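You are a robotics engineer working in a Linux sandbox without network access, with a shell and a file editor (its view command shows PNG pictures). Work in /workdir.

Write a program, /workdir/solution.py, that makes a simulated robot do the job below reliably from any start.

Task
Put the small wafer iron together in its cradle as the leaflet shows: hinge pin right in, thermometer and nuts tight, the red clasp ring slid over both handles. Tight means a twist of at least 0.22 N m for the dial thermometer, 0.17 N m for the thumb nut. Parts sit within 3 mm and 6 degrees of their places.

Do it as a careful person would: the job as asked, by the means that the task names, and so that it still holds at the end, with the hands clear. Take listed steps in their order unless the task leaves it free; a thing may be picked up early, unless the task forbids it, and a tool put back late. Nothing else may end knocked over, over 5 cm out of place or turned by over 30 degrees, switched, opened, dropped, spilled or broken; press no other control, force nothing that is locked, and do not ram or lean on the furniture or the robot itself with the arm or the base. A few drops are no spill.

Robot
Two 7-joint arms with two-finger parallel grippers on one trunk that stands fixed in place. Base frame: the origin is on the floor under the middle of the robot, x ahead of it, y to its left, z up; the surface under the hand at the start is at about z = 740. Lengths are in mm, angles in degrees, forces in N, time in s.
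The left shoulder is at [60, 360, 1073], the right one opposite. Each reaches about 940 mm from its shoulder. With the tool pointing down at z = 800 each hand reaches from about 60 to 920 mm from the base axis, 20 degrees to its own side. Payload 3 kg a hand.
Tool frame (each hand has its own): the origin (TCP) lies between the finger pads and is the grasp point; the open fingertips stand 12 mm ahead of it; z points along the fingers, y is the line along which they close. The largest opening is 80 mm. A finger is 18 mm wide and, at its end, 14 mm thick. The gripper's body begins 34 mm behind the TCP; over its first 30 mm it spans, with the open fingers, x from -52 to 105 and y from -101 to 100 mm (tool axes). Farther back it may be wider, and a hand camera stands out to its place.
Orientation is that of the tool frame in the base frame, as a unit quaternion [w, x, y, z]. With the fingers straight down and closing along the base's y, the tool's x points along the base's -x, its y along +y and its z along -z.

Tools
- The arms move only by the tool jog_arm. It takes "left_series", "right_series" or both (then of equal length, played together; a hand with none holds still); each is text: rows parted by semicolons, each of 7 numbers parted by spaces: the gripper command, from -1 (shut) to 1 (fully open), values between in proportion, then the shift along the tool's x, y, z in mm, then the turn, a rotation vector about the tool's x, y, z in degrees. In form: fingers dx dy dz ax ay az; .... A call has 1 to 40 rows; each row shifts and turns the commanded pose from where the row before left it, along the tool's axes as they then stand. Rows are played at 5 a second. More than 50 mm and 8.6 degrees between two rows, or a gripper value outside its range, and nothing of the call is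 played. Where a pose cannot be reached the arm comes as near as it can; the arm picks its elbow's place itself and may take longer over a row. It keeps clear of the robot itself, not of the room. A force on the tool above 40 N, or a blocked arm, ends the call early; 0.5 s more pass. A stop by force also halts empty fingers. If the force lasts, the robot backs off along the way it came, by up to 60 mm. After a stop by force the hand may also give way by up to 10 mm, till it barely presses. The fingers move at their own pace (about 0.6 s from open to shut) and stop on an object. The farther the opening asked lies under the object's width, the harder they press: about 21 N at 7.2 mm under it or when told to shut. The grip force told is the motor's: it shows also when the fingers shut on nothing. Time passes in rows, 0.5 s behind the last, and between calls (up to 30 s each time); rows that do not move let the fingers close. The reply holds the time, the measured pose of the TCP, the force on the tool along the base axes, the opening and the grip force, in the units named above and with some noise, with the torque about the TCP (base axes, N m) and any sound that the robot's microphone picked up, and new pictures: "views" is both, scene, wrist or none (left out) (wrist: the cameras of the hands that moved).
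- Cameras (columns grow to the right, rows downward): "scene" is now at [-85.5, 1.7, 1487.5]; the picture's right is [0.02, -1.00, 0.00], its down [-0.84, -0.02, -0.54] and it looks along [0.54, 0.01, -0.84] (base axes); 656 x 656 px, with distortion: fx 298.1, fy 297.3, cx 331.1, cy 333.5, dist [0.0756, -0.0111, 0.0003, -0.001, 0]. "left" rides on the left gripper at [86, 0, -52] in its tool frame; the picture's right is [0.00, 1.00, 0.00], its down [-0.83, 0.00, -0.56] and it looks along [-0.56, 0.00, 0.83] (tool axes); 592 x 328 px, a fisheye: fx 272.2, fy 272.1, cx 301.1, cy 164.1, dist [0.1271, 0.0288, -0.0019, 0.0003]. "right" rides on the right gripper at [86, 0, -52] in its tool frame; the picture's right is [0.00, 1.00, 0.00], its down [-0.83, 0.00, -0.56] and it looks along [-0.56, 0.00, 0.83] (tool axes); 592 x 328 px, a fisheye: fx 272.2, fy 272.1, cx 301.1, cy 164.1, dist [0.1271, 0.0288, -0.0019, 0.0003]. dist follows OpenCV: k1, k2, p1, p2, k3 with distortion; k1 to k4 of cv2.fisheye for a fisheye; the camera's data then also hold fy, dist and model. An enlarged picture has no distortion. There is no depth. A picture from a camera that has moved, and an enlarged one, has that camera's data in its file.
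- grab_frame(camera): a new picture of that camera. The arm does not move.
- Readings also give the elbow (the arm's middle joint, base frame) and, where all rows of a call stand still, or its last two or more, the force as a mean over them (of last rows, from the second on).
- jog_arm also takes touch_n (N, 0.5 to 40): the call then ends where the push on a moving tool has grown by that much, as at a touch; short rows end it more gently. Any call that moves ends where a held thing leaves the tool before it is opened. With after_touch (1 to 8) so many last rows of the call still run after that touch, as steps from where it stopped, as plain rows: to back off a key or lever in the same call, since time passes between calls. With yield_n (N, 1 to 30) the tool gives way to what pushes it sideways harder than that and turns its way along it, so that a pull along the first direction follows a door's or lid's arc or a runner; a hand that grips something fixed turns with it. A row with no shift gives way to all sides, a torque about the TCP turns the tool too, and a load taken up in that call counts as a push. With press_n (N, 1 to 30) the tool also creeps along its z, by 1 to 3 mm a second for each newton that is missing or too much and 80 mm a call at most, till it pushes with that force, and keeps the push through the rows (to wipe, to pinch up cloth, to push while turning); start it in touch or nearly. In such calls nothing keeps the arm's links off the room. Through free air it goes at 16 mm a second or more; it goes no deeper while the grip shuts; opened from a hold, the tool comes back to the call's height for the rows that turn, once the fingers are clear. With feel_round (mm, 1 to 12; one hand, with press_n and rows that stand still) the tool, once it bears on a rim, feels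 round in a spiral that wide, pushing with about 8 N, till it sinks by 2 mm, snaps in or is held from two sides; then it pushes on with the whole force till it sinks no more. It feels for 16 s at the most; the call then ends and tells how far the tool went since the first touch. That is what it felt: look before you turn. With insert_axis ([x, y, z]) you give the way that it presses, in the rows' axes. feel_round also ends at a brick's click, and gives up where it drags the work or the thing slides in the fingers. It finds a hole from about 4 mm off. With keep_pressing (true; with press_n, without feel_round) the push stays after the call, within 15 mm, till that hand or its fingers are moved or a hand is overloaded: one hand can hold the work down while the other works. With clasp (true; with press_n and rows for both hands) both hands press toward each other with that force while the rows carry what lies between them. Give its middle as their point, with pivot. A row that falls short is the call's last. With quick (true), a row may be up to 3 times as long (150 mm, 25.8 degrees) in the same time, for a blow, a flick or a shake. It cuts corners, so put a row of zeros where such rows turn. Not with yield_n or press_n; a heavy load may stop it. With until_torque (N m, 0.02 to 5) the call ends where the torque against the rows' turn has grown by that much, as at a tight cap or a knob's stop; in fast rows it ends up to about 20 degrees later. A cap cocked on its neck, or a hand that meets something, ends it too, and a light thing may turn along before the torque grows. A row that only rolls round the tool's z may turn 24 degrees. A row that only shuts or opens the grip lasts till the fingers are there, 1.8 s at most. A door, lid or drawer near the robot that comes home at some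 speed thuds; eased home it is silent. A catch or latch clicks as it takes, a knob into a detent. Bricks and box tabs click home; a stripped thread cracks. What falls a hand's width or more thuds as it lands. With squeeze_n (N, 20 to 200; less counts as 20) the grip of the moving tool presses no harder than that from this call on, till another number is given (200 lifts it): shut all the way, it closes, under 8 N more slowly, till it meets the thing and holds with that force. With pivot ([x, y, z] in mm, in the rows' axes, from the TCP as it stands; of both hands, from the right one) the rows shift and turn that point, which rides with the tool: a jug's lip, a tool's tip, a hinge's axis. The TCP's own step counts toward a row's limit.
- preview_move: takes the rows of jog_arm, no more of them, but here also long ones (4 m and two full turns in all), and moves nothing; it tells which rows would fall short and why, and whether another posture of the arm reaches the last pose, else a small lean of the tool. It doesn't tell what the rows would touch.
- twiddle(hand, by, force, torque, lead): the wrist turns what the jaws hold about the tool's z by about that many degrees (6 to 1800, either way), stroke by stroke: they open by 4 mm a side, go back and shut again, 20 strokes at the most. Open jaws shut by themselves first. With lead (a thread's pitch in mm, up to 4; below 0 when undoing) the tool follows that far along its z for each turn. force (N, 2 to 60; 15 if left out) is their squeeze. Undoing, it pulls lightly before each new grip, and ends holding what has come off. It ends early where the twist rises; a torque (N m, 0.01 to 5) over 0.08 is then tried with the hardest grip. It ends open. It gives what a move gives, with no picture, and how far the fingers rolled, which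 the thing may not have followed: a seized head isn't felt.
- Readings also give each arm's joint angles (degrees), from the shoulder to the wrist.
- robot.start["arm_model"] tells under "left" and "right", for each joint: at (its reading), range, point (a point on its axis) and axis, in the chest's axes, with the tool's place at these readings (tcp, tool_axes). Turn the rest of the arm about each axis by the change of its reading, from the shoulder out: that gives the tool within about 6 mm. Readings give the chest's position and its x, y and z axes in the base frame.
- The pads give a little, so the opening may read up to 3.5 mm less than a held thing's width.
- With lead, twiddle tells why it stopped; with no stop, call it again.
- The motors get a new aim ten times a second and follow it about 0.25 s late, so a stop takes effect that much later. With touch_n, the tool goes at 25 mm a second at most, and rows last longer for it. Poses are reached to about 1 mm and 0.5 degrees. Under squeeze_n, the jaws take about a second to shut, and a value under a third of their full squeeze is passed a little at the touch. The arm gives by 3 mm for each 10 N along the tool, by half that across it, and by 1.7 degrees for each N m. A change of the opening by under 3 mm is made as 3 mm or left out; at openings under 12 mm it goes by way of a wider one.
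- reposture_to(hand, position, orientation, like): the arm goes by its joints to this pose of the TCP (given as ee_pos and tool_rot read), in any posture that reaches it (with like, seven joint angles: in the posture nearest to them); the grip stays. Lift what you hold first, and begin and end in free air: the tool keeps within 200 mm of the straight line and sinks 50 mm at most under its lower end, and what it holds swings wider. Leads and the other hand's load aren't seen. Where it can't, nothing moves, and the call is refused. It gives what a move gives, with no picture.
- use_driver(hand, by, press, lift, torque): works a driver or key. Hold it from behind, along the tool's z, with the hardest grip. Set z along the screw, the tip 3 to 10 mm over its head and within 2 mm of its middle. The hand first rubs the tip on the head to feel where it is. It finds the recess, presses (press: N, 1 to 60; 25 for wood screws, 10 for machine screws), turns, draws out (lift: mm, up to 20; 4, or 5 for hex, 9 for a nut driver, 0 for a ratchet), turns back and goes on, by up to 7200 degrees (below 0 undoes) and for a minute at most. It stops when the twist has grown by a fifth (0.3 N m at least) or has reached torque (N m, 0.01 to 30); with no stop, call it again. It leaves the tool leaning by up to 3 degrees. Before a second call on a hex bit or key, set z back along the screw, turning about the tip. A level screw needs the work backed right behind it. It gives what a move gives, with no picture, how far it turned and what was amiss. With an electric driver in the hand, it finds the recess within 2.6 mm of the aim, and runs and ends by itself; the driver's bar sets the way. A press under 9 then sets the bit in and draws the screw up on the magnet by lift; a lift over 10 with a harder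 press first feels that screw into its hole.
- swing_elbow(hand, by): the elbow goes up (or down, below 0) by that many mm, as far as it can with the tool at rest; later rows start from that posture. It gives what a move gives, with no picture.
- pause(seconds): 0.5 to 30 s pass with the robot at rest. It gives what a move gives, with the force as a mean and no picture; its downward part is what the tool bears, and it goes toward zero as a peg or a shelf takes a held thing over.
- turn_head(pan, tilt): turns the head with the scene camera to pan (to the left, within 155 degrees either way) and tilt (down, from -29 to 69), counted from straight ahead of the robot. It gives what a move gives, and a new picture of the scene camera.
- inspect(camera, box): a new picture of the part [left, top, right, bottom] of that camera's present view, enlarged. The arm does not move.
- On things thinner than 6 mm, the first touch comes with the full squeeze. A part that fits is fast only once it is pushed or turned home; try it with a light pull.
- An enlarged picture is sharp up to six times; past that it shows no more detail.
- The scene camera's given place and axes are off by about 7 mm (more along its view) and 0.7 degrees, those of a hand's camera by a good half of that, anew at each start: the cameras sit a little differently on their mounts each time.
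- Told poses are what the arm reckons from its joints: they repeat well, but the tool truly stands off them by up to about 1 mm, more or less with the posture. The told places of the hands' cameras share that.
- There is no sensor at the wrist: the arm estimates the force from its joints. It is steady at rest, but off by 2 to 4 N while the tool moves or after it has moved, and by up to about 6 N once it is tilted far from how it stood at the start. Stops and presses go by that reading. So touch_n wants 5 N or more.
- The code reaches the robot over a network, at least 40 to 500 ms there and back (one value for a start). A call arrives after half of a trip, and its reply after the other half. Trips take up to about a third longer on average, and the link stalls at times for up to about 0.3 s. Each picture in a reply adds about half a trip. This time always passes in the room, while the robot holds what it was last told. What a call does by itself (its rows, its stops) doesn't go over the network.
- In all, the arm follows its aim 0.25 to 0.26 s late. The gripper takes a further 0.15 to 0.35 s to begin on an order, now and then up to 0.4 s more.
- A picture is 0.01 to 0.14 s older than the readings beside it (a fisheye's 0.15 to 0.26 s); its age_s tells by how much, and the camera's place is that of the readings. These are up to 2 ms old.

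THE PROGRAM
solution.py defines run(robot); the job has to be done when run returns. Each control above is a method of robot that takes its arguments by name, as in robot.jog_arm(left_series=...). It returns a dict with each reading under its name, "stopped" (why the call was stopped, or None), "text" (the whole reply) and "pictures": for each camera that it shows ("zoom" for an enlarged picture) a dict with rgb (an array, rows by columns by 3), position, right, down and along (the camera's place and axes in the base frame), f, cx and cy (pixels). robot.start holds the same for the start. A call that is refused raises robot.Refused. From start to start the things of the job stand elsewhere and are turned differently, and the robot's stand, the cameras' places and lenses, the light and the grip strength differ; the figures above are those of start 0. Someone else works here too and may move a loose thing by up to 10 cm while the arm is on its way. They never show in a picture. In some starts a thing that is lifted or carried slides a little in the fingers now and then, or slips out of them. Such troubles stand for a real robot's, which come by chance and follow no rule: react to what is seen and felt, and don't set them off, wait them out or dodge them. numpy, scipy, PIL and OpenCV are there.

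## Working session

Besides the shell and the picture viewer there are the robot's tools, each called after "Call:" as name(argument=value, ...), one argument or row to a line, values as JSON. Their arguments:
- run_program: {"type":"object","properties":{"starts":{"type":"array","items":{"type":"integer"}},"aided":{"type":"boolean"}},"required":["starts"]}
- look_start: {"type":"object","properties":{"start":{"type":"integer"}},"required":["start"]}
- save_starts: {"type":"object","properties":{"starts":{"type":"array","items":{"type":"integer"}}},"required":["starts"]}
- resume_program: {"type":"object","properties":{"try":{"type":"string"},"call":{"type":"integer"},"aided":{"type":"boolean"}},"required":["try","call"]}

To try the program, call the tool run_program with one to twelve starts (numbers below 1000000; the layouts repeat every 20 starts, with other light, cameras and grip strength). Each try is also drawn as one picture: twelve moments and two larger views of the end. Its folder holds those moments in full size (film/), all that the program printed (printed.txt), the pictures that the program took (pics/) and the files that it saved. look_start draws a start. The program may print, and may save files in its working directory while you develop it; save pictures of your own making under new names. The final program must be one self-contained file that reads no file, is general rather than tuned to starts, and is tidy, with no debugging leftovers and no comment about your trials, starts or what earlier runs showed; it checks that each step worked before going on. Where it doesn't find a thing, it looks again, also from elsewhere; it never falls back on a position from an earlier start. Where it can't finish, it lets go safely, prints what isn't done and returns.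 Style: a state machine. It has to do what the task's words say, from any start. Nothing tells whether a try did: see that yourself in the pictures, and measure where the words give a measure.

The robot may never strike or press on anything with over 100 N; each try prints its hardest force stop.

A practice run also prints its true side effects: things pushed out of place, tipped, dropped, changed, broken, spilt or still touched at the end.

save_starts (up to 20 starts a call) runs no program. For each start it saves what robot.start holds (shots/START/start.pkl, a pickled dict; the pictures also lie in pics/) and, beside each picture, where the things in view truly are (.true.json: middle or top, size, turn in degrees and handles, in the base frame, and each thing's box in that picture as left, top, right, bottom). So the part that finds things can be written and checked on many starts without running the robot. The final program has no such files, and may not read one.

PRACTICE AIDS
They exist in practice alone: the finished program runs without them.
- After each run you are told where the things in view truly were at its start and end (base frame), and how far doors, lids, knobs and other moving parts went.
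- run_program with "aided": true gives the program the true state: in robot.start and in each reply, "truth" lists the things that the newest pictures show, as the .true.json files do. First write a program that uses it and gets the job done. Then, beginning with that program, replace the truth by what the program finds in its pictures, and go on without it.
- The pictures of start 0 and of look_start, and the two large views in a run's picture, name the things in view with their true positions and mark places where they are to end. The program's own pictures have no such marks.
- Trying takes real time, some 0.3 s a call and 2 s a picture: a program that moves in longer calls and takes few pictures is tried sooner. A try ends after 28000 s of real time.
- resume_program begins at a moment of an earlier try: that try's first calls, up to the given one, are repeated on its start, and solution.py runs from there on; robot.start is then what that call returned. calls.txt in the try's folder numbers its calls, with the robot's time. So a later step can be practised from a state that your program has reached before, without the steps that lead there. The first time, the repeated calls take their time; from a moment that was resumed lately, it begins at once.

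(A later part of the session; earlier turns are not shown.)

```bash
cd /workdir; cat src/60_plans.py
```

```text
# ---------------------------------------------------------------- holds, steps and room for the hand

FINGERTIP = 12.6
APPROACH = pose((0, 0, -45))
Plan = collections.namedtuple('Plan', 'price arm hold take opening put')


def hand_boxes(width, opening):
    """Boxes (lowest and highest corner) that the gripper fills while it closes from opening to width."""
    half = [((-9.5, width / 2, -8), (9.5, opening / 2 + 14.5, FINGERTIP - 1)),
            ((-11, width / 2, -40), (11, opening / 2 + 24, -8))]
    mirrored = [((x0, -y1, z0), (x1, -y0, z1)) for (x0, y0, z0), (x1, y1, z1) in half]
    return np.array(half + mirrored + [((-35, -104, -110), (35, 104, -32)), ((-55, -60, -110), (108, 60, -42)),
                                       ((-65, -65, -300), (65, 65, -100))], float)


def near(cloud, point, distance=370):
    return cloud[norm(cloud - point, axis=1) < distance]


def clearance(tool, boxes, cloud):
    """How far the boxes, riding on the tool, are from the table top and the points of the cloud, up to 25 mm."""
    gap = min(25, tool[2, 3] + (boxes * tool[2, :3]).min(1).sum(1).min() - TABLE)
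    points = tool[:3, :3].T @ (cloud - tool[:3, 3]).T
    for axis, (low, high) in enumerate(zip(boxes.min((0, 1)) - gap, boxes.max((0, 1)) + gap)):
        points = points[:, (points[axis] > low) & (points[axis] < high)]
    outside = np.maximum(np.maximum(boxes[:, 0, :, None] - points, points - boxes[:, 1, :, None]), 0)
    return min(gap, np.sqrt((outside ** 2).sum(1).min(initial=np.inf)))


class Hold:
    """A way to take a part by two sides that lie width apart, with the tool's pose in the part's frame."""

    def __init__(self, price, width, tool):
        self.price, self.width, self.tool = price, width, tool


def holds(width, pad, depths, leans, turns=((0, 180, 0),), shifts=((0, 0, 0),)):
    """Holds in which the pads meet the part at pad, and the fingertips go on past it by a depth."""
    ways = [Hold(abs(lean) / 15 + (depths[0] - depth) / 1.5 + norm(shift) / 10, width,
                 pose(np.add(pad, shift), turn) @ pose(turn=(0, lean, 0)) @ pose((0, 0, depth - FINGERTIP)))
            for depth, lean, turn, shift in itertools.product(depths, leans, turns, shifts)]
    return sorted(ways, key=lambda hold: hold.price)


SLANT = 180 / np.sqrt(2)
LEANS = (0, -15, 15, -30, 30, 45)
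ALL_LEANS = LEANS + (-45, 60, -60, 75, 90)
HOLDS = {
    LOWER: holds(16, (252, 0, 7), [3], (-15, -30), [(180, 0, 0)]),
    PLATE: holds(22, (0, 0, 23), [9], [0], [(SLANT, SLANT, 0), (-SLANT, SLANT, 0)]),
    PIN: holds(15.5, (0, 0, 5.5), [5.5, 3.5, 1.5], (0, -15, 15, 30, 45), [(SLANT, 0, -SLANT)]),
    COVER: holds(32, (0, 0, 15.5), [5.5, 3], LEANS),
    DIAL: holds(43, (0, 0, 18), [7, 4], LEANS),
    SPACER: holds(16.8, (0, 0, 5), [3.3, 1.5, 0, -1.5, -3], ALL_LEANS)
    + holds(10, (0, 0, 5), [3, 0], [0], [(90, 0, 0)])
    + holds(16.8, (0, 0, 5), [3.3, 0], [0], shifts=[(5, 0, 0), (-5, 0, 0)]),
    GRIP: holds(30, (0, 0, 7), [5, 3, 1], LEANS, shifts=[(x, 0, 0) for x in (0, -18, 18, -36, 36)]),
    NUT: holds(22.5, (0, 0, 6), [3.5, 1.5, 0, -1.5], ALL_LEANS) + holds(12, (0, 0, 6), [4, 0], [0], [(90, 0, 0)]),
    RING: holds(23.6, (0, 0, 0), [5, 2.5, 0.5], ALL_LEANS, [(0, -90, 0)],
                [(x, 0, z) for x in (0, 4) for z in (0, -4, 4)])
    + holds(13.3, (0, 0, 0), [4, 0], ALL_LEANS, [(90, 0, 0)])
    + holds(26.6, (0, 0, 0), [4, 1], ALL_LEANS, [np.full(3, -120 / np.sqrt(3))]),
}


class Step:
    """One step of the leaflet. The part comes along entry, from run_up mm away, to its seat, which is given in
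    the frame of its base. With a torque it is screwed on over the last mm, the thread, of 1 mm pitch."""

    def __init__(self, part, base, seat, run_up, entry=(0, 0, -1), push=7.0, thread=0.0, torque=None):
        self.part, self.base, self.seat = part, base, seat
        self.run_up, self.entry, self.push = run_up, np.array(entry, float), push
        self.thread, self.torque = thread, torque
        self.slides = entry[2] == 0     # nothing but friction keeps it in its seat
        self.tight = not torque
        self.turns = 0.0                # how far it has been screwed
        self.done = False
        self.shaken = False             # it is done, but may have slid since


def leaflet_steps():
    return [Step(PLATE, LOWER, pose((0, 0, 10.7)), 28, push=10),
            Step(PIN, LOWER, frame(HINGE - (0, 41, 0), UP, (0, 1, 0)), 60, entry=(0, 1, 0), push=14),
            Step(COVER, PLATE, pose((0, 0, 12.5)), 42),
            Step(DIAL, PLATE, pose((0, 0, 34.9)), 20, thread=4.0, torque=0.22),
            *[Step(SPACER, PLATE, pose((x, 0, 12.3)), 47) for x in STUDS],
            Step(GRIP, PLATE, pose((np.mean(STUDS), 0, 22.3)), 37),
            *[Step(NUT, PLATE, pose((x, 0, 36.3)), 23, thread=6.6, torque=0.17) for x in STUDS],
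            Step(RING, PLATE, frame((242.3, 0, 2.2), UP, (1, 0, 0)), 40, entry=(-1, 0, 0), push=15)]


class Site:
    """A pose at which a part is to be taken or let go of, among the points of a cloud that the hand keeps clear
    of. The hand comes and goes along its own axis, and with the part also from the shift come_from."""

    def __init__(self, part, T, cloud, come_from=(0, 0, 0)):
        self.part, self.pose, self.come_from = part, T, come_from
        self.cloud = near(cloud, part.middle(T))
        self.stance = functools.cache(self.stance)

    def stance(self, arm, hold, spare):
        """The price and tool pose of the best way to have that hold with spare mm of opening, or None."""
        boxes = hand_boxes(hold.width, hold.width + spare)
        options = [(arm.unease(tool), tool) for tool in self.pose @ np.array(self.part.twins) @ hold.tool
                   if tool[2, 2] < -0.45 and all(map(arm.reaches, (tool, raised(tool, 50), tool @ APPROACH)))]
        best = None
        for price, tool in sorted(options, key=lambda option: option[0]):
            if best and best[0] <= price:
                break
            gap = clearance(tool, boxes, self.cloud)
            if gap > 1.8:
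                price += max(0, 2.8 - gap) * 2 + max(0, 8 - clearance(raised(tool, 5), boxes, self.cloud)) / 2
                ways = [tool @ APPROACH, tool @ pose(APPROACH[:3, 3] / 2), shifted(tool, self.come_from)]
                if (best is None or price < best[0]) and all(clearance(way, boxes, self.cloud) > 1.8 for way in ways):
                    best = price, tool
        return best

    def price(self, arms):
        """The price of the best way to take the part here; infinite if there is none."""
        best = np.inf
        for hold, arm in itertools.product(HOLDS[self.part], arms):
            if hold.price < best - 0.5 and (found := self.stance(arm, hold, 7)):
                best = min(best, hold.price + found[0])
        return best


def plan_move(arm, start, goal):
    """The best plan to take the part at one site and let go of it at another; None if there is none."""
    best = None
    for hold in HOLDS[start.part]:
        if (best is None or hold.price < best.price) and start.stance(arm, hold, 7):
            put = goal.stance(arm, hold, 6)
            for spare, extra in ((14, 0), (7, 1.5)) if put else ():
                take = start.stance(arm, hold, spare)
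                if take and (best is None or hold.price + extra + take[0] + put[0] < best.price):
                    best = Plan(hold.price + extra + take[0] + put[0], arm, hold, take[1], hold.width + spare, put[1])
    return best


def way_out(load, cloud):
    """The level shift that brings the points of a load out from under whatever overhangs them."""
    tree = KDTree(cloud[cloud[:, 2] > load[:, 2].min() + 2])

    def gap(start, end):
        return min(tree.query(load + shift, distance_upper_bound=9)[0].min() for shift in np.linspace(start, end, 25))

    least = min(5, gap(0 * UP, 0 * UP) - 0.7)
    shifts = [distance * heading(a) for distance in (10, 20, 35, 50, 75) for a in range(0, 360, 30)]
    return next((shift for shift in [0 * UP] + shifts
                 if gap(shift, shift + 75 * UP) > least and gap(0 * UP, shift) > least), 0 * UP)


def find_route(arm, goal, boxes, cloud):
    """Corners of a way to goal: up, across with room to spare, and down."""
    levels = (0, 785, 800, 830, 860, 890, 930, 1000, 1060)
    stretches = [arm.stretch(arm.aim), arm.stretch(goal)]
    least, most = min(190, *stretches) - 3, max(702, *stretches) + 3
    for margin, pull, level, turn_early in itertools.product((12, 4), (0, -70, 70, -140, 140), levels, (False, True)):
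        first, last = (raised(T, max(0, level - T[2, 3])) for T in (arm.aim, goal))
        corners = [first]
        if pull:
            corners.append(shifted(first, (pull, 0, 0)))
        if turn_early:
            corners.append(placed(last, corners[-1][:3, 3]))
        if pull:
            corners.append(shifted(last, (pull, 0, 0)))
        corners.append(last)
        poses = [first] + [T for a, b in zip(corners, corners[1:]) for T in arm.way(a, b, 20, 5)]
        if (all(least < arm.stretch(T) < most for T in poses)
                and all(clearance(T, boxes, cloud) > margin for T in poses)):
            return corners + [goal]
    raise Blocked(arm, goal, 'there is no free way')
```

```bash
cd /workdir; cat src/70_bench.py; sed -n 1,300p src/80_job.py
```

```text
# ---------------------------------------------------------------- what is known of the table

Thing = collections.namedtuple('Thing', 'part pose trust')
FLAT = [6, 6, 0, 0, 0, 10]
COLUMNS = np.concatenate([circle(95, z, 40) + (60, y, 0) for y in (-360, 360) for z in range(740, 1100, 15)])


class Bench:
    """Where the iron, the leaflet and the loose things are, and which steps are done."""

    def __init__(self, iron, leaflet):
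        self.steps = leaflet_steps()
        self.centred = {LOWER: iron, PLATE: iron @ self.steps[0].seat}
        self.bases = dict(self.centred)     # the two halves, which move about within their play
        self.leaflet = leaflet
        self.things = []
        self.square = False     # the handles have been lined up, and not been shaken since

    def seat(self, step):
        return self.bases[step.base] @ step.seat

    def entry(self, step):
        return self.bases[step.base][:3, :3] @ step.entry

    def next_step(self):
        return next((step for step in self.steps if step.shaken or not step.done), None)

    def assembled(self, before=None):
        """The parts of the iron with their poses: as it stands, or as it will before a step."""
        steps = self.steps[:self.steps.index(before)] if before else [step for step in self.steps if step.done]
        return [(LOWER, self.bases[LOWER])] + [(step.part, self.bases.get(step.part, self.seat(step)))
                                               for step in steps]

    def group(self, base):
        """The edges of a half of the iron and of what is fixed on it, in that half's frame."""
        return base.edges + sum((step.part.edges.at(step.seat) for step in self.steps
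                                 if step.done and step.base is base is PLATE), base.solid)

    def solids(self, but=None):
        return sum(part.solid.at(T) for part, T in self.assembled() + [(LEAFLET, self.leaflet)] if part is not but)

    def wanted(self, part):
        return 1 if part is BOARD else sum(step.part is part and not step.done for step in self.steps)

    def loose(self, part):
        return [thing for thing in self.things if thing.part is part]

    def missing(self):
        return [step.part for step in self.steps if len(self.loose(step.part)) < self.wanted(step.part)]

    def forget(self, thing):
        self.things = [other for other in self.things if other is not thing]

    def cloud(self, without=None, before=None):
        """Points on all that a hand has to keep clear of: now, or before a step."""
        gone = {step.part for step in self.steps[:self.steps.index(before)]} - {before.part} if before else ()
        others = [thing[:2] for thing in self.things if thing is not without and thing.part not in gone]
        return np.concatenate([COLUMNS] + [apply(T, part.cloud) for part, T in
                                           self.assembled(before) + [(LEAFLET, self.leaflet)] + others])

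    def site(self, thing):
        return Site(thing.part, thing.pose, self.cloud(thing))

    def hemmed_in(self, arms):
        """The later steps, each with its part, whose part will be much harder to take when its turn comes."""
        for step in self.steps[self.steps.index(self.next_step()) + 1:]:
            grown = np.concatenate([apply(shifted(T, (margin, 0, 0)), part.cloud) for margin in (-10, 10)
                                    for part, T in self.assembled(step) + [(LEAFLET, self.leaflet)]])
            for thing in self.loose(step.part):
                later = Site(thing.part, thing.pose, grown).price(arms)
                if later > 3 and later > self.site(thing).price(arms) + 2.5:
                    yield step, thing

    def level_at(self, point):
        on_board = any((abs(apply(inv(board.pose), point)[:2]) < BOARD.high[:2]).all() for board in self.loose(BOARD))
        return TABLE + BOARD_HEIGHT * on_board

    def free_spots(self, thing):
        """Places on the table in front of the iron with room for the thing, the nearest to it first."""
        tree = KDTree(self.cloud(without=thing)[:, :2])
        spots = [np.r_[self.bases[LOWER][:2, 3] + shift, TABLE]
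                 for shift in itertools.product((-120, -160, -200), range(-500, 340, 30))]
        return sorted((spot for spot in spots if tree.query(spot[:2])[0] > thing.part.radius + 32),
                      key=lambda spot: abs(spot[1]) + norm(spot - thing.pose[:3, 3]) / 2)

    def take_stock(self, view, hand=()):
        """Notes the loose things that the view shows, large ones first. hand are hulls that block it."""
        margin = 2.5 * view.scale_at(view.on_level(view.centre, TABLE)) + 1
        standing = [hull for part, T in self.assembled() + [(LEAFLET, self.leaflet)] for hull in part.hulls(T)]
        unknown = view.covered(standing + list(hand), margin)
        if hand:
            self.things = [thing._replace(trust=max(0.21, thing.trust * (1 - 0.7 * view.shows(*thing[:2], unknown))))
                           for thing in self.things]
        for part in (BOARD, PLATE, COVER, GRIP, PIN, DIAL, RING, NUT, SPACER):
            level_at = self.level_at if part is not BOARD else lambda _: TABLE
            for score, T in spot(part, view, unknown, level_at) if self.wanted(part) else ():
                if score > 0.4 and -720 < (T - self.bases[LOWER])[1, 3] < 480:
                    T, match = refine(part, [view], T, FLAT, 3 + part.radius / 15)
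                    self.note(Thing(part, T, score * match * view.shows(part, T)))
            if part is not BOARD:
                unknown |= view.covered([hull for thing in self.loose(part) if thing.trust > 0.25
                                         for hull in part.hulls(thing.pose)], margin)

    def note(self, thing):
        """Keeps the most trusted sightings, as many of a kind as are still wanted."""
        part, kept = thing.part, []
        for other in sorted(self.loose(part) + [thing], key=lambda other: -other.trust):
            if other.trust > 0.2 and all(norm(part.middle(other.pose) - part.middle(better.pose)) > 1.5 * part.radius
                                         for better in kept):
                kept.append(other)
        self.things = [other for other in self.things if other.part is not part] + kept[:self.wanted(part)]


# ---------------------------------------------------------------- the state machine

PATIENCE = 9    # setbacks in one step before the job is given up


def fingers(tool, width):
    """The two fingers as shapes."""
    return [box(-10, 10, y0, y1, -45, FINGERTIP + 0.5, 20).at(tool)
            for y0, y1 in ((width / 2 - 0.5, width / 2 + 22), (-width / 2 - 22, -width / 2 + 0.5))]


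PALM = box(-35, 27, -104, 104, -110, -36.5, 100)


def steadied(part, T):
    """The same pose without the noise of a fit: a part that nearly rests flat does so exactly, and a
    round one has its x axis as high as it can be."""
    middle = part.middle(T)
    for rest in part.rests:
        down = min((twin[:3, :3] @ rest[2, :3] for twin in part.twins), key=lambda up: -up @ T[2, :3])
        if part is not PIN and angle_between(down, T[2, :3]) < 4:
            T = pose(turn=np.degrees(np.cross(T[:3, :3] @ down, UP))) @ T
    if part.round:
        T = frame(T[:3, 3], UP if abs(T[2, 2]) < 0.999 else (1, 0, 0), T[:3, 2])
    return shifted(T, middle - part.middle(T))


class Job:
    """Each state is a method that does its share and gives the next state; None ends the job.
    A state that fails raises an exception, as a rule Trouble, which leads to the state recover."""

    def __init__(self, robot):
        self.robot = robot
        self.arms = [Arm(robot, 'left'), Arm(robot, 'right')]
        self.head = self.bench = None
        self.arm = None         # the arm that is out over the table
        self.step = None        # the step whose part is being handled
        self.thing = None       # that part as it lay
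        self.spot = None        # where it is to be set down, if it cannot go straight to its seat
        self.plan = None
        self.held = None        # its pose in the tool's frame while it is in the hand
        self.failed = None      # the state that failed last
        self.blocked = False    # whether that was for the arm alone
        self.setbacks = collections.Counter()

    # ------------------------------------------------------------ moving

    def boxes(self):
        """What the working hand fills, with its load."""
        boxes = hand_boxes(self.arm.width, max(self.arm.width, self.arm.opening))
        if self.held is None:
            return boxes
        load = apply(self.held, self.step.part.cloud)
        return np.concatenate([boxes, [(load.min(0), load.max(0))]])

    def travel(self, goal):
        pace = dict(step=25, turn=6) if self.held is not None else {}
        self.arm.move(*find_route(self.arm, goal, self.boxes(), self.bench.cloud()), **pace)

    def use(self, arm):
        """Makes room for arm by sending the other one home. One that is wound up goes there too."""
        if self.arm is not None and (self.arm is not arm or self.arm.wound_up()):
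            self.travel(self.arm.home)
            if self.arm.wound_up():
                self.arm.unwind()
        self.arm = arm

    def nearest_arm(self, point):
        return min(self.arms, key=lambda arm: norm(point - arm.shoulder))

    def short_of_seat(self, distance):
        """The tool pose with which the held part is that far from its seat."""
        return shifted(self.bench.seat(self.step) @ inv(self.held), -distance * self.bench.entry(self.step))

    def way_to_go(self, T):
        """How far the step's part at T is short of its seat, and how far off the line that leads there."""
        part, entry = self.step.part, self.bench.entry(self.step)
        miss = part.middle(self.bench.seat(self.step)) - part.middle(T)
        return miss @ entry, norm(np.cross(miss, entry))

    def is_entering(self, T):
        """Tells whether the step's part at T is on its pin or in its hole, and so is to be pushed on."""
        step, (short, aside) = self.step, self.way_to_go(T)
        return step.part is not PLATE and short < step.run_up - 8 and aside < (6 if short < step.thread + 3 else 2)

    def is_home(self, T):
        step = self.step
        short, aside = self.way_to_go(T)
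        allowed = 1.2 if step.shaken else 2.0 if step.slides else 2.8
        turned = norm(rotation_of(inv(self.bench.seat(step)) @ T))
        return step.tight and short < allowed and aside < (5 if step.part is PLATE else 3.2) and turned < 5

    def release(self):
        self.arm.set_opening(max(self.arm.width, self.plan.hold.width + 6))
        self.held = None
        self.arm.move(self.arm.aim @ APPROACH, step=10)

    # ------------------------------------------------------------ planning

    def best_plan(self, arms, start, goal):
        plans = filter(None, (plan_move(arm, start, goal) for arm in arms))
        return min(plans, key=lambda plan: plan.price + 2 * (plan.arm is not self.arm), default=None)

    def plan_to_seat(self, T):
        """A plan for the part at T. One that is screwed on needs an arm that can stand right over its seat."""
        bench, step = self.bench, self.step
        seat, cloud = bench.seat(step), bench.cloud(self.thing, before=step)
        arms = [arm for arm in self.arms if not step.torque or arm.stretch(seat @ HOLDS[step.part][0].tool) < 698]
        return self.best_plan(arms, Site(step.part, T, cloud),
                              Site(step.part, seat, cloud, -step.run_up * bench.entry(step)))

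    def detours(self):
        """Ways to bring the thing to a free place on the table first, each with its price all the way to the seat,
        the pose there and the plan. A small part may be set down aslant, to drop flat."""
        part, start, cloud = self.step.part, self.bench.site(self.thing), self.bench.cloud(self.thing)
        places, options = self.bench.free_spots(self.thing)[:12:3], []
        for tried, (place, rest, yaw) in enumerate(itertools.product(places, part.rests, (0, 180, 90, -90))):
            turn, sides = pose(turn=(0, 0, yaw)), np.ptp(apply(rest, part.cloud), axis=0)
            safe = 0.42 * np.degrees(np.arctan2(sides, sides[2]))
            for slant in [(0, 0, 0), (0, safe[0], 0), (safe[1], 0, 0)][:3 if part.radius < 20 else 1]:
                spot = part.lying(turn @ pose(turn=slant) @ rest, place)
                plan = self.best_plan(self.arms, start, Site(part, spot, cloud))
                if plan:
                    onward = self.plan_to_seat(part.lying(turn @ rest, place))
                    options.append((plan.price + norm(slant) / 12 + (onward.price if onward else 30), spot, plan))
                    break
            if any(price < 9 + tried / 2 for price, _, _ in options):
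                break
        return options

    def plan_errand(self):
        """Decides how the thing is taken, and whether it goes straight to its seat."""
        direct = self.plan_to_seat(self.thing.pose) if self.step is self.bench.next_step() else None
        options = [(direct.price - 2, None, direct)] if direct else []
        if direct is None or direct.price > 7:
            options += self.detours()
        if not options:
            raise Trouble(f'no hand can take the {self.step.part.name}')
        _, self.spot, self.plan = min(options, key=lambda option: option[0])

    # ------------------------------------------------------------ looking

    def hand(self, tool=None):
        """The working hand and its load, which hide what lies behind them."""
        tool = self.arm.tcp if tool is None else tool
        load = [] if self.held is None else [self.step.part.solid.at(tool @ self.held)]
        return sum(fingers(tool, self.arm.width) + [PALM.at(tool)] + load).unseen()

    def look_from(self, point, distance, turn, span, target=None, unlike=None):
        """A view of point from about that distance and that turn off the straight way, if there is room for
        one. It is to show the target points past the iron, and to differ from the view unlike."""
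        arm, solids, options = self.arm, self.bench.solids(), []
        ahead = bearing(point - arm.shoulder) / 2
        postures = ((30, 0), (42, 0), (15, 0), (42, -15), (30, -15), (42, -30), (30, 20))
        for aside, farther, posture in itertools.product((0, -25, 25, -50, 50, -80, 80), (0, 50), postures):
            tool = viewpoint(point, distance + farther, ahead + turn + aside, *posture)
            eye = apply(tool, MOUNT[:3, 3])
            if arm.reaches(tool) and (unlike is None or angle_between(eye - point, unlike.eye - point) > 24):
                hidden = 0 if target is None else solids.hides(target, eye).mean()
                price = abs(aside) / 200 + farther / 1000 + postures.index(posture) / 200
                options.append((price + hidden + arm.mishaps_near(tool), tool))
        cloud = near(self.bench.cloud(), point, 450)
        for _, tool in sorted(options, key=lambda option: option[0]):
            if clearance(tool, hand_boxes(0, 80), cloud) > 20:
                self.travel(tool)
                return arm.look(point, span)
        return None

    def look_round(self, point, turn=0, target=None):
        """Takes stock of what lies round point."""
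        view = self.look_from(point, 260, turn, 400, target)
        if view:
            self.bench.take_stock(view, [finger.points for finger in fingers(view.tool, self.arm.width)])

    def sight(self, base, view, point, screens):
        """Finds just where a half of the iron is near point: both have play. Tells whether it was found."""
        bench = self.bench
        group, screens = bench.group(base), screens + bench.solids(but=base)
        T, match = track(Part(base.name, [(group, 'black')]), view, bench.centred[base], bench.bases[base], screens)
        if match > 0.4:
            mark = Part(base.name, [(group.around(apply(inv(T), point), self.step.part.radius + 32), 'black')])
            fine, fit = refine(mark, [view], T, [0.7, 0.7, 0.1, 0, 0, 0], 1.2, screens)
            bench.bases[base] = frame((fine if fit > 0.4 else T)[:3, 3], T[:3, 0], UP)
        return match > 0.4

    def gauge(self):
        """Finds how the part sits in the fingers now. Gives how far it has slid."""
        arm, part = self.arm, self.step.part
        view = arm.look(part.middle(arm.tcp @ self.held), min(400, 40 + 2.4 * part.radius))
        fits = []
        for sag, tip, reach in itertools.product(range(-6, 13, 3), (0, -8, 8), (1.9, 4)):
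            held = inv(arm.tcp) @ raised(arm.tcp @ pose(turn=(0, tip, 0)) @ self.held, -sag)
            twist, match = adjust(part, [view], lambda x, _: inv(arm.mount) @ nudged(held, x),
                                  [0.7, 0.5, 1.5, 0.5, 4, 1], reach, sum(fingers(inv(held), arm.width)).unseen())
            fits.append((match - 0.02 * np.hypot(sag / 3, tip / 8), nudged(held, twist)))
        match, held = max(fits, key=lambda fit: fit[0])
        if match < 0.35 or arm.width < self.plan.hold.width - 5:
            raise Trouble(f'the {part.name} has slipped in the fingers')
        before, self.held = self.held, held
        return norm(apply(held, part.cloud) - apply(before, part.cloud), axis=1).max()

    def lookout(self):
        """A pose before the seat from which the camera sees the most of it past the held part."""
        bench, step = self.bench, self.step
        hover, base = self.short_of_seat(step.run_up), bench.bases[step.base]
        mark = bench.group(step.base).at(base).around(step.part.middle(bench.seat(step)), step.part.radius + 20)
        past = apply(self.held, step.part.cloud)[:, 0].max()
        cloud, solids, options = bench.cloud(), bench.solids(but=step.base), [(0, hover)]
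        for rise, back in itertools.product((0, 12, 35), (0, 0.5 * past, past, past + 20, past + 50, past + 80)):
            tool = raised(hover, rise) @ pose((-back, 0, 0))
            way = np.linspace(tool, above(hover, tool), 5)
            if self.arm.reaches(tool) and all(clearance(T, self.boxes(), cloud) > 5 for T in way):
                shown = (mark + solids + self.hand(tool)).visible(apply(tool, MOUNT[:3, 3]))
                _, down, depth = apply(inv(tool @ MOUNT), mark.points[shown]).T
                options.append((np.sum(abs(down) < 0.6 * depth) * (1 - (rise + back) / 400), tool))
        return max(options, key=lambda option: option[0])[1]

    def views_of_seat(self):
        """Views of the step's seat: from where the hand is, if that is near, and then from other sides."""
        part, seat = self.step.part, self.bench.seat(self.step)
        point, span = part.middle(seat), min(400, 60 + 2.4 * part.radius)
        if norm(self.arm.tcp[:3, 3] - point) < 130:
            yield self.arm.look(point, span)
        yield from filter(None, (self.look_from(point, 150 + part.radius, turn, span, apply(seat, part.cloud[::12]))
                                 for turn in (-60, 60, 0)))

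    def locate(self, view):
        """The step's part on its way into the seat, and how well that fits the view."""
        bench, step = self.bench, self.step
        part, seat = step.part, bench.seat(step)
        if not self.sight(step.base, view, part.middle(seat), self.hand() + part.solid.at(seat)):
            return seat, 0.0
        seat, entry, screens = bench.seat(step), bench.entry(step), self.hand() + bench.solids(but=part)
        spread = [2, 2, 1.5, 1, 1, 1.5] if part is PLATE else np.r_[0.7 + 1.3 * abs(entry), 1.5, 1.5, 1.5]
        fits = [refine(part, [view], shifted(seat, -short * entry), spread, reach, screens)
                for short in np.arange(0, min(step.run_up - 8, 25), 3) for reach in (1.9, 3)]
        return max([(seat, 0.0)] + [fit for fit in fits if self.way_to_go(fit[0])[0] > -2.2],
                   key=lambda fit: fit[1] - 0.005 * self.way_to_go(fit[0])[0])

    # ------------------------------------------------------------ states: getting to know the table

    def find_iron(self):
        self.arm = None
        for arm in self.arms:
            arm.opening = 80.0
            arm.move(arm.home)
        self.head = Head(self.robot)
        for aside in (0, 300, -300):
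            view = self.head.look((620, aside, 780), 1300)
            nothing = view.covered([], 0)
            for score, guess in spot(LOWER, view, nothing, lambda _: TABLE + CRADLE_HEIGHT)[:3]:
                guess = placed(guess, (*guess[:2, 3], TABLE + CRADLE_HEIGHT))
                closer = self.head.look(LOWER.middle(guess), 560)
                iron, match = max((refine(LOWER, [closer], shifted(guess, (x, 0, 0)), [20, 20, 10, 0, 0, 10], 25)
                                   for x in (0, 30, -30)), key=lambda fit: fit[1])
                if score > 0.4 and match > 0.6:
                    iron = placed(iron, closer.on_level(closer.project(iron[:3, 3]), guess[2, 3]))
                    behind = [pose((iron[0, 3] + 150, iron[1, 3] - 60, TABLE), (0, 0, a)) for a in range(-24, 25, 4)]
                    guess = likeness(LEAFLET, view, nothing, behind, 200)[1]
                    self.bench = Bench(iron, refine(LEAFLET, [view], guess, [30, 30, 0, 0, 0, 6], 25)[0])
                    return self.calibrate
        raise Trouble('the iron is not in sight')

    def calibrate(self):
        """Each hand views the lower half from several sides to learn how its camera sits; then the head does."""
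        bench = self.bench
        seen = iron = bench.bases[LOWER]
        for arm in self.arms:
            self.use(arm)
            end = -75 if arm.sign * seen[1, 0] < 0 else 235
            sights = [(70, 300, 0, 460), (0, 220, 65, 260), (0, 220, -65, 260), (end, 160, 40, 130),
                      (end, 160, -40, 130)]
            views = [self.look_from(apply(iron, (x, 0, 10)), distance, turn + wrap(130 * self.setbacks[None]) / 6, span)
                     for x, distance, turn, span in sights]
            arm.mount, arm.focus, iron, match = fit_camera([view for view in views if view], iron)
            if match < 0.55:
                raise Trouble(f'the {arm.side} camera does not agree with the iron')
        self.use(None)
        self.head.align(seen, iron)
        self.bench = Bench(frame(iron[:3, 3], iron[:3, 0], UP), shifted(bench.leaflet, (iron - seen)[:3, 3]))
        return self.survey

    def survey(self):
        """Finds the loose things anew: with the head, and with the hands where the head misses some."""
        bench = self.bench
        self.use(None)
        bench.things = []
        centre = bench.bases[LOWER][:3, 3]
        for aside in (-90, -420, 240):
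            bench.take_stock(self.head.look(centre + (-70, aside, -20), 620))
        turn = (0, 60, -60)[self.setbacks[self.step] % 3]
        for ahead, aside in [(70, -170), (70, 130), *itertools.product((-200, 0, 130), (-420, -200, 0, 220))]:
            if not bench.missing():
                break
            point = centre + (ahead, aside, -20)
            self.use(self.nearest_arm(point))
            self.look_round(point, turn, point[None])
        return self.choose
```

```bash
cd /workdir; sed -n 300,600p src/80_job.py
```

```text
        return self.choose

    # ------------------------------------------------------------ states: one part

    def choose(self):
        """Picks what to do next."""
        bench = self.bench
        self.step = bench.next_step()
        if self.step is None:
            return self.finish
        if self.step.shaken:
            return self.review
        if self.step.part is RING and not bench.square:
            return self.line_up
        if not bench.loose(self.step.part):
            raise Trouble(f'the {self.step.part.name} is not in sight')
        self.thing = max(bench.loose(self.step.part), key=lambda thing: thing.trust)
        self.step, self.thing = next((errand for errand in bench.hemmed_in(self.arms) if self.setbacks[errand[0]] < 3),
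                                     (self.step, self.thing))
        plan = self.plan_to_seat(self.thing.pose)
        self.use(plan.arm if plan else self.nearest_arm(self.thing.pose[:3, 3]))
        return self.measure

    def measure(self):
        """Finds the part among its neighbours, and then from two sides just how it lies."""
        part, bench = self.step.part, self.bench
        was = part.middle(self.thing.pose)
        self.look_round(was, 0, apply(self.thing.pose, part.cloud[::12]))
        self.thing = max(bench.loose(part), key=lambda thing: thing.trust - norm(part.middle(thing.pose) - was) / 400)
        point, target = part.middle(self.thing.pose), apply(self.thing.pose, part.cloud[::12])
        distance, span = 150 + part.radius, 50 + 2.4 * part.radius
        first = self.look_from(point, distance, -35, span, target)
        views = [view for view in (first, self.look_from(point, distance, 35, span, target, first)) if view]
        T, match = examine(part, views, self.thing.pose, bench.solids())
        bench.forget(self.thing)
        if match < 0.35:
            raise Trouble(f'the {part.name} is not where it was')
        T = steadied(part, T)
        level = min((TABLE, TABLE + BOARD_HEIGHT), key=lambda level: abs(level - part.foot(T)))
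        self.thing = Thing(part, raised(T, max(0, level - part.foot(T))), 1.0)
        bench.note(self.thing)
        self.plan_errand()
        if self.plan.arm is self.arm:
            return self.grasp
        self.use(self.plan.arm)
        return self.measure

    def grasp(self):
        """Takes a last look from close by, takes the part and lifts it clear."""
        arm, part, plan, bench, T = self.arm, self.step.part, self.plan, self.bench, self.thing.pose
        arm.opening = plan.opening
        self.travel(plan.take @ APPROACH)
        view, screens = arm.look(part.middle(T), 40 + 2.4 * part.radius), self.hand() + bench.solids()
        if len((screens + part.edges.at(T)).visible(view.eye)) > 0.3 * len(part.edges.at(T).visible(view.eye)):
            T, match = refine(part, [view], T, [2, 2, 0.2, 0, 0, 0 if part.round else 1], 4, screens)
            if match < 0.4:
                raise Trouble(f'the {part.name} has been moved')
        take = T @ inv(self.thing.pose) @ plan.take
        arm.move(take @ APPROACH, take @ pose((0, 0, -32)))
        if arm.feel(take, 8, 2.5) > 2:
            raise Trouble(f'something is in the way of the {part.name}')
        arm.set_opening(0)
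        if abs(arm.width - plan.hold.width + 0.5) > 3:
            raise Trouble(f'the fingers missed the {part.name}')
        bench.forget(self.thing)
        goal = bench.seat(self.step) if self.spot is None else self.spot
        centred = shifted(inv(take) @ T, apply(inv(arm.tcp), take[:3, 3]) * (1, 0, 1))
        self.held = min((centred @ twin for twin in part.twins),
                        key=lambda held: norm(rotation_of(inv(goal) @ plan.put @ held)))
        if self.is_entering(T):
            for place in bench.free_spots(self.thing)[:1]:
                self.plan = plan._replace(take=part.lying(T, place) @ inv(T) @ take)
            return self.push
        shift = way_out(apply(T, part.cloud), bench.cloud())
        self.plan = plan._replace(take=shifted(take, shift))
        arm.move(raised(take, 2), raised(self.plan.take, 2), raised(self.plan.take, 25), step=6)
        return self.carry if self.spot is None else self.set_down

    def set_down(self):
        """Lays the part on the table: at the spot chosen for it, or else where the plan has it come from."""
        arm, part = self.arm, self.step.part
        tool = self.plan.take if self.spot is None else self.spot @ inv(self.held)
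        self.travel(raised(tool, 25))
        arm.feel(raised(tool, -3), 6)
        self.bench.note(Thing(part, arm.tcp @ self.held, 1.0))
        self.release()
        self.setbacks[self.step] += 1
        return self.choose if self.setbacks[self.step] < PATIENCE else self.finish

    def carry(self):
        """Brings the part before its seat and looks just where both are. A part that has slid gets a second look."""
        arm, step, bench = self.arm, self.step, self.bench
        self.travel(self.lookout())
        slid = self.gauge()
        point = step.part.middle(bench.seat(step))
        if not self.sight(step.base, arm.look(point, min(300, 90 + 2 * step.part.radius)), point, self.hand()):
            raise Trouble(f'the seat of the {step.part.name} is not in sight')
        hover = self.short_of_seat(step.run_up)
        arm.move(above(hover, arm.aim), hover, step=12)
        if slid > 2.5:
            self.gauge()
        arm.move(self.short_of_seat(step.run_up - 3), step=12)
        arm.settle(self.short_of_seat(step.run_up - 3), bench.entry(step))
        return self.push

    def push(self):
        """Feels the part home, or down to its thread. Where it catches on a rim, it is pushed more firmly, and
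        then the hand feels round for the way in."""
        arm, step = self.arm, self.step
        entry = self.bench.entry(step)
        for force, spiral in ((step.push, 0), (20, 0), (step.push, 2.5))[:3 - (step.part is PIN)]:
            if spiral:
                arm.play([arm.aim] * 5, press_n=12, feel_round=spiral, insert_axis=(entry @ arm.aim[:3, :3]).tolist())
            arm.feel(shifted(arm.aim, (self.way_to_go(arm.aim @ self.held)[0] + 10) * entry), force)
            short, aside = self.way_to_go(arm.tcp @ self.held)
            if short < step.thread + 3.5 and aside < 7:
                break
        else:
            raise Trouble(f'the {step.part.name} stuck {short:.0f} mm short')
        if step.torque or step.slides:
            for other in self.bench.steps:
                other.shaken = other.done and other.slides
        if step.torque:
            return self.tighten
        self.release()
        return self.check

    def tighten(self):
        """Screws the part down with the hand on its axis, until the wrist feels more than the twist asked for.
        Where the fingers slip before that, it is tried with less to spare."""
        arm, step, hold = self.arm, self.step, HOLDS[self.step.part][0]
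        T = arm.tcp @ self.held
        short = self.way_to_go(T)[0]
        turns = max(short, step.thread - step.turns - 0.5, 0)
        height = turns - short + hold.tool[2, 3] - step.part.centre[2]
        centred = hand_pose(step.part.middle(T) + height * UP, yaw_of(arm.aim))
        self.held, self.bench.square = None, False
        if norm((centred - arm.tcp)[:3, 3]) > 1.2 or angle_between(arm.tcp[:3, 2], -UP) > 1.5:
            arm.set_opening(hold.width + 8)
            arm.move(centred, step=4, turn=3)
        turns += 2
        for spare in (1.3, 1.15, 1.03):
            stopped = None
            while turns > 0.1 and not stopped:
                rolled, stopped = arm.screw(turns, spare * step.torque)
                turns -= max(rolled, 0.2)
                step.turns += rolled
            if stopped:
                step.tight = 'twist' in stopped
                break
            turns = 0.2
        self.release()
        return self.check

    def review(self):
        """Goes to look at a part that may have slid out of its seat."""
        self.use(self.nearest_arm(self.bench.seat(self.step)[:3, 3]))
        self.step.done = False
        return self.check

    def check(self):
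        """Looks whether the part sits right. One that is on its way in, but not home, is taken again."""
        step, part, bench = self.step, self.step.part, self.bench
        fits = []
        for view in self.views_of_seat():
            T, match = self.locate(view)
            fits += [T] * (match > 0.5)
            if match > 0.7 or len(fits) > 1 or match > 0.5 and self.is_home(T):
                break
        felt_home = step.torque and step.tight and step.turns > step.thread - 2
        step.done, step.shaken = self.is_home(fits[-1]) if fits else bool(felt_home), False
        if step.done:
            if part is PLATE:
                bench.bases[PLATE] = frame((*fits[-1][:2, 3], bench.seat(step)[2, 3]), fits[-1][:3, 0], UP)
            return self.choose
        if not fits:
            step.turns = 0.0
            raise Trouble(f'the {part.name} is not in its place')
        self.setbacks[step] += 0.5
        self.thing, self.spot, step.tight = Thing(part, steadied(part, fits[-1]), 1.0), None, not step.torque
        plan = self.plan_to_seat(self.thing.pose)
        if plan is None or self.setbacks[step] > PATIENCE:
            raise Trouble(f'the {part.name} does not go home')
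        self.use(plan.arm)
        self.plan = plan._replace(put=plan.take)
        return self.grasp

    def line_up(self):
        """Pinches the ends of the handles, so that one lies over the other and the ring can pass."""
        bench = self.bench
        cloud = bench.cloud()
        cloud = cloud[norm(cloud - apply(bench.bases[LOWER], (256, 0, 12)), axis=1) > 26]
        site = Site(LOWER, bench.bases[LOWER], cloud)
        options = [(site.stance(arm, hold, 30), arm, hold) for arm in self.arms for hold in HOLDS[LOWER]]
        options = [(found[0] + hold.price, arm, hold) for found, arm, hold in options if found]
        if not options:
            raise Trouble('no hand can reach the ends of the handles')
        price, arm, hold = min(options, key=lambda option: option[0])
        self.use(arm)
        self.plan, arm.opening = Plan(price, arm, hold, None, 46, None), 46
        self.travel(bench.bases[LOWER] @ hold.tool @ APPROACH)
        tips = self.sight_tips()
        pinch = bench.bases[LOWER] @ hold.tool
        arm.move(pinch @ APPROACH)
        if arm.feel(pinch, 8, 2.5) > 2:
            raise Trouble('something is in the way at the ends of the handles')
        arm.set_opening(0)
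        lined_up = abs(arm.width - hold.width) < 2.5
        self.release()
        if not lined_up or self.sight_tips() > max(2.5, tips / 2):
            raise Trouble('the handles do not line up')
        bench.square = True
        return self.choose

    def sight_tips(self):
        """How far the end of one handle is off to the side of the other."""
        bases = self.bench.bases
        point = apply(bases[LOWER], (245, 0, 12))
        view = self.arm.look(point, 120)
        for base in (PLATE, LOWER):
            self.sight(base, view, point, self.hand())
        return abs(apply(inv(bases[LOWER]) @ bases[PLATE], (250, 0, 0))[1])

    # ------------------------------------------------------------ states: setbacks and the end

    def after(self, state, trouble):
        """The state that follows one that failed."""
        print(f'{state.__name__}: {trouble}')
        self.failed, self.blocked = state, isinstance(trouble, Blocked)
        self.setbacks[self.step] += 1
        if state == self.grasp:
            self.arm.mishaps.append(self.plan.take)
        if state == self.push or state == self.carry and self.blocked:
            self.arm.mishaps.append(self.plan.put)
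        if state == self.finish:
            return None
        return self.recover if self.setbacks[self.step] < PATIENCE else self.finish

    def recover(self):
        """Gets the hand clear. With the part still in it, it tries again; else it looks where the part is."""
        arm, step = self.arm, self.step
        for each in self.arms:
            each.rest()
        if self.failed in (self.find_iron, self.calibrate):
            self.use(None)
            return self.find_iron
        if self.held is not None and arm.width > self.plan.hold.width - 5:
            short, aside = self.way_to_go(arm.tcp @ self.held)
            if short < step.run_up and aside < 12:
                arm.move(shifted(arm.aim, (short - step.run_up) * self.bench.entry(step)), step=4)
            self.use(arm)
            return self.carry if self.spot is None and self.setbacks[step] % 3 < 2 else self.set_down
        if self.blocked and self.failed in (self.choose, self.measure, self.review, self.check):
            self.use(arm)
            return self.review if self.failed in (self.review, self.check) else self.choose
        if self.failed in (self.choose, self.survey, self.search, self.recover) or arm is None:
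            self.held = None
            return self.survey
        if self.failed == self.line_up:
            self.release()
            return self.choose
        at_seat = self.failed in (self.push, self.tighten)
        if self.held is not None:
            self.thing = Thing(step.part, arm.tcp @ self.held, 0)
        if self.failed not in (self.measure, self.check):
            self.release()
        return self.check if at_seat else self.search

    def search(self):
        """Looks for the part round the place where it was last."""
        bench, part = self.bench, self.step.part
        last = bench.seat(self.step) if self.failed == self.check else self.thing.pose
        point = np.r_[part.middle(last)[:2], TABLE]
        for turn in (0, 70, -70):
            self.look_round(point, turn)
            if part not in bench.missing():
                return self.choose
        raise Trouble(f'the {part.name} is lost')

    def finish(self):
        """Lays down what is still in the hand, takes the hands clear and tells what is not done."""
        if self.held is not None:
            with contextlib.suppress(Trouble, self.robot.Refused):
                self.spot = None
                self.set_down()
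        steps = self.bench.steps if self.bench else leaflet_steps()
        undone = [step.part.name for step in steps if not step.done]
        print('Not done: ' + ', '.join(undone) if undone else 'The wafer iron is put together.')
        self.use(None)
        return None


def run(robot):
    job = Job(robot)
    state = job.find_iron
    while state:
        try:
            state = state()
        except Exception as trouble:    # whatever it is, the hands have to end up safe
            state = job.after(state, trouble)
```

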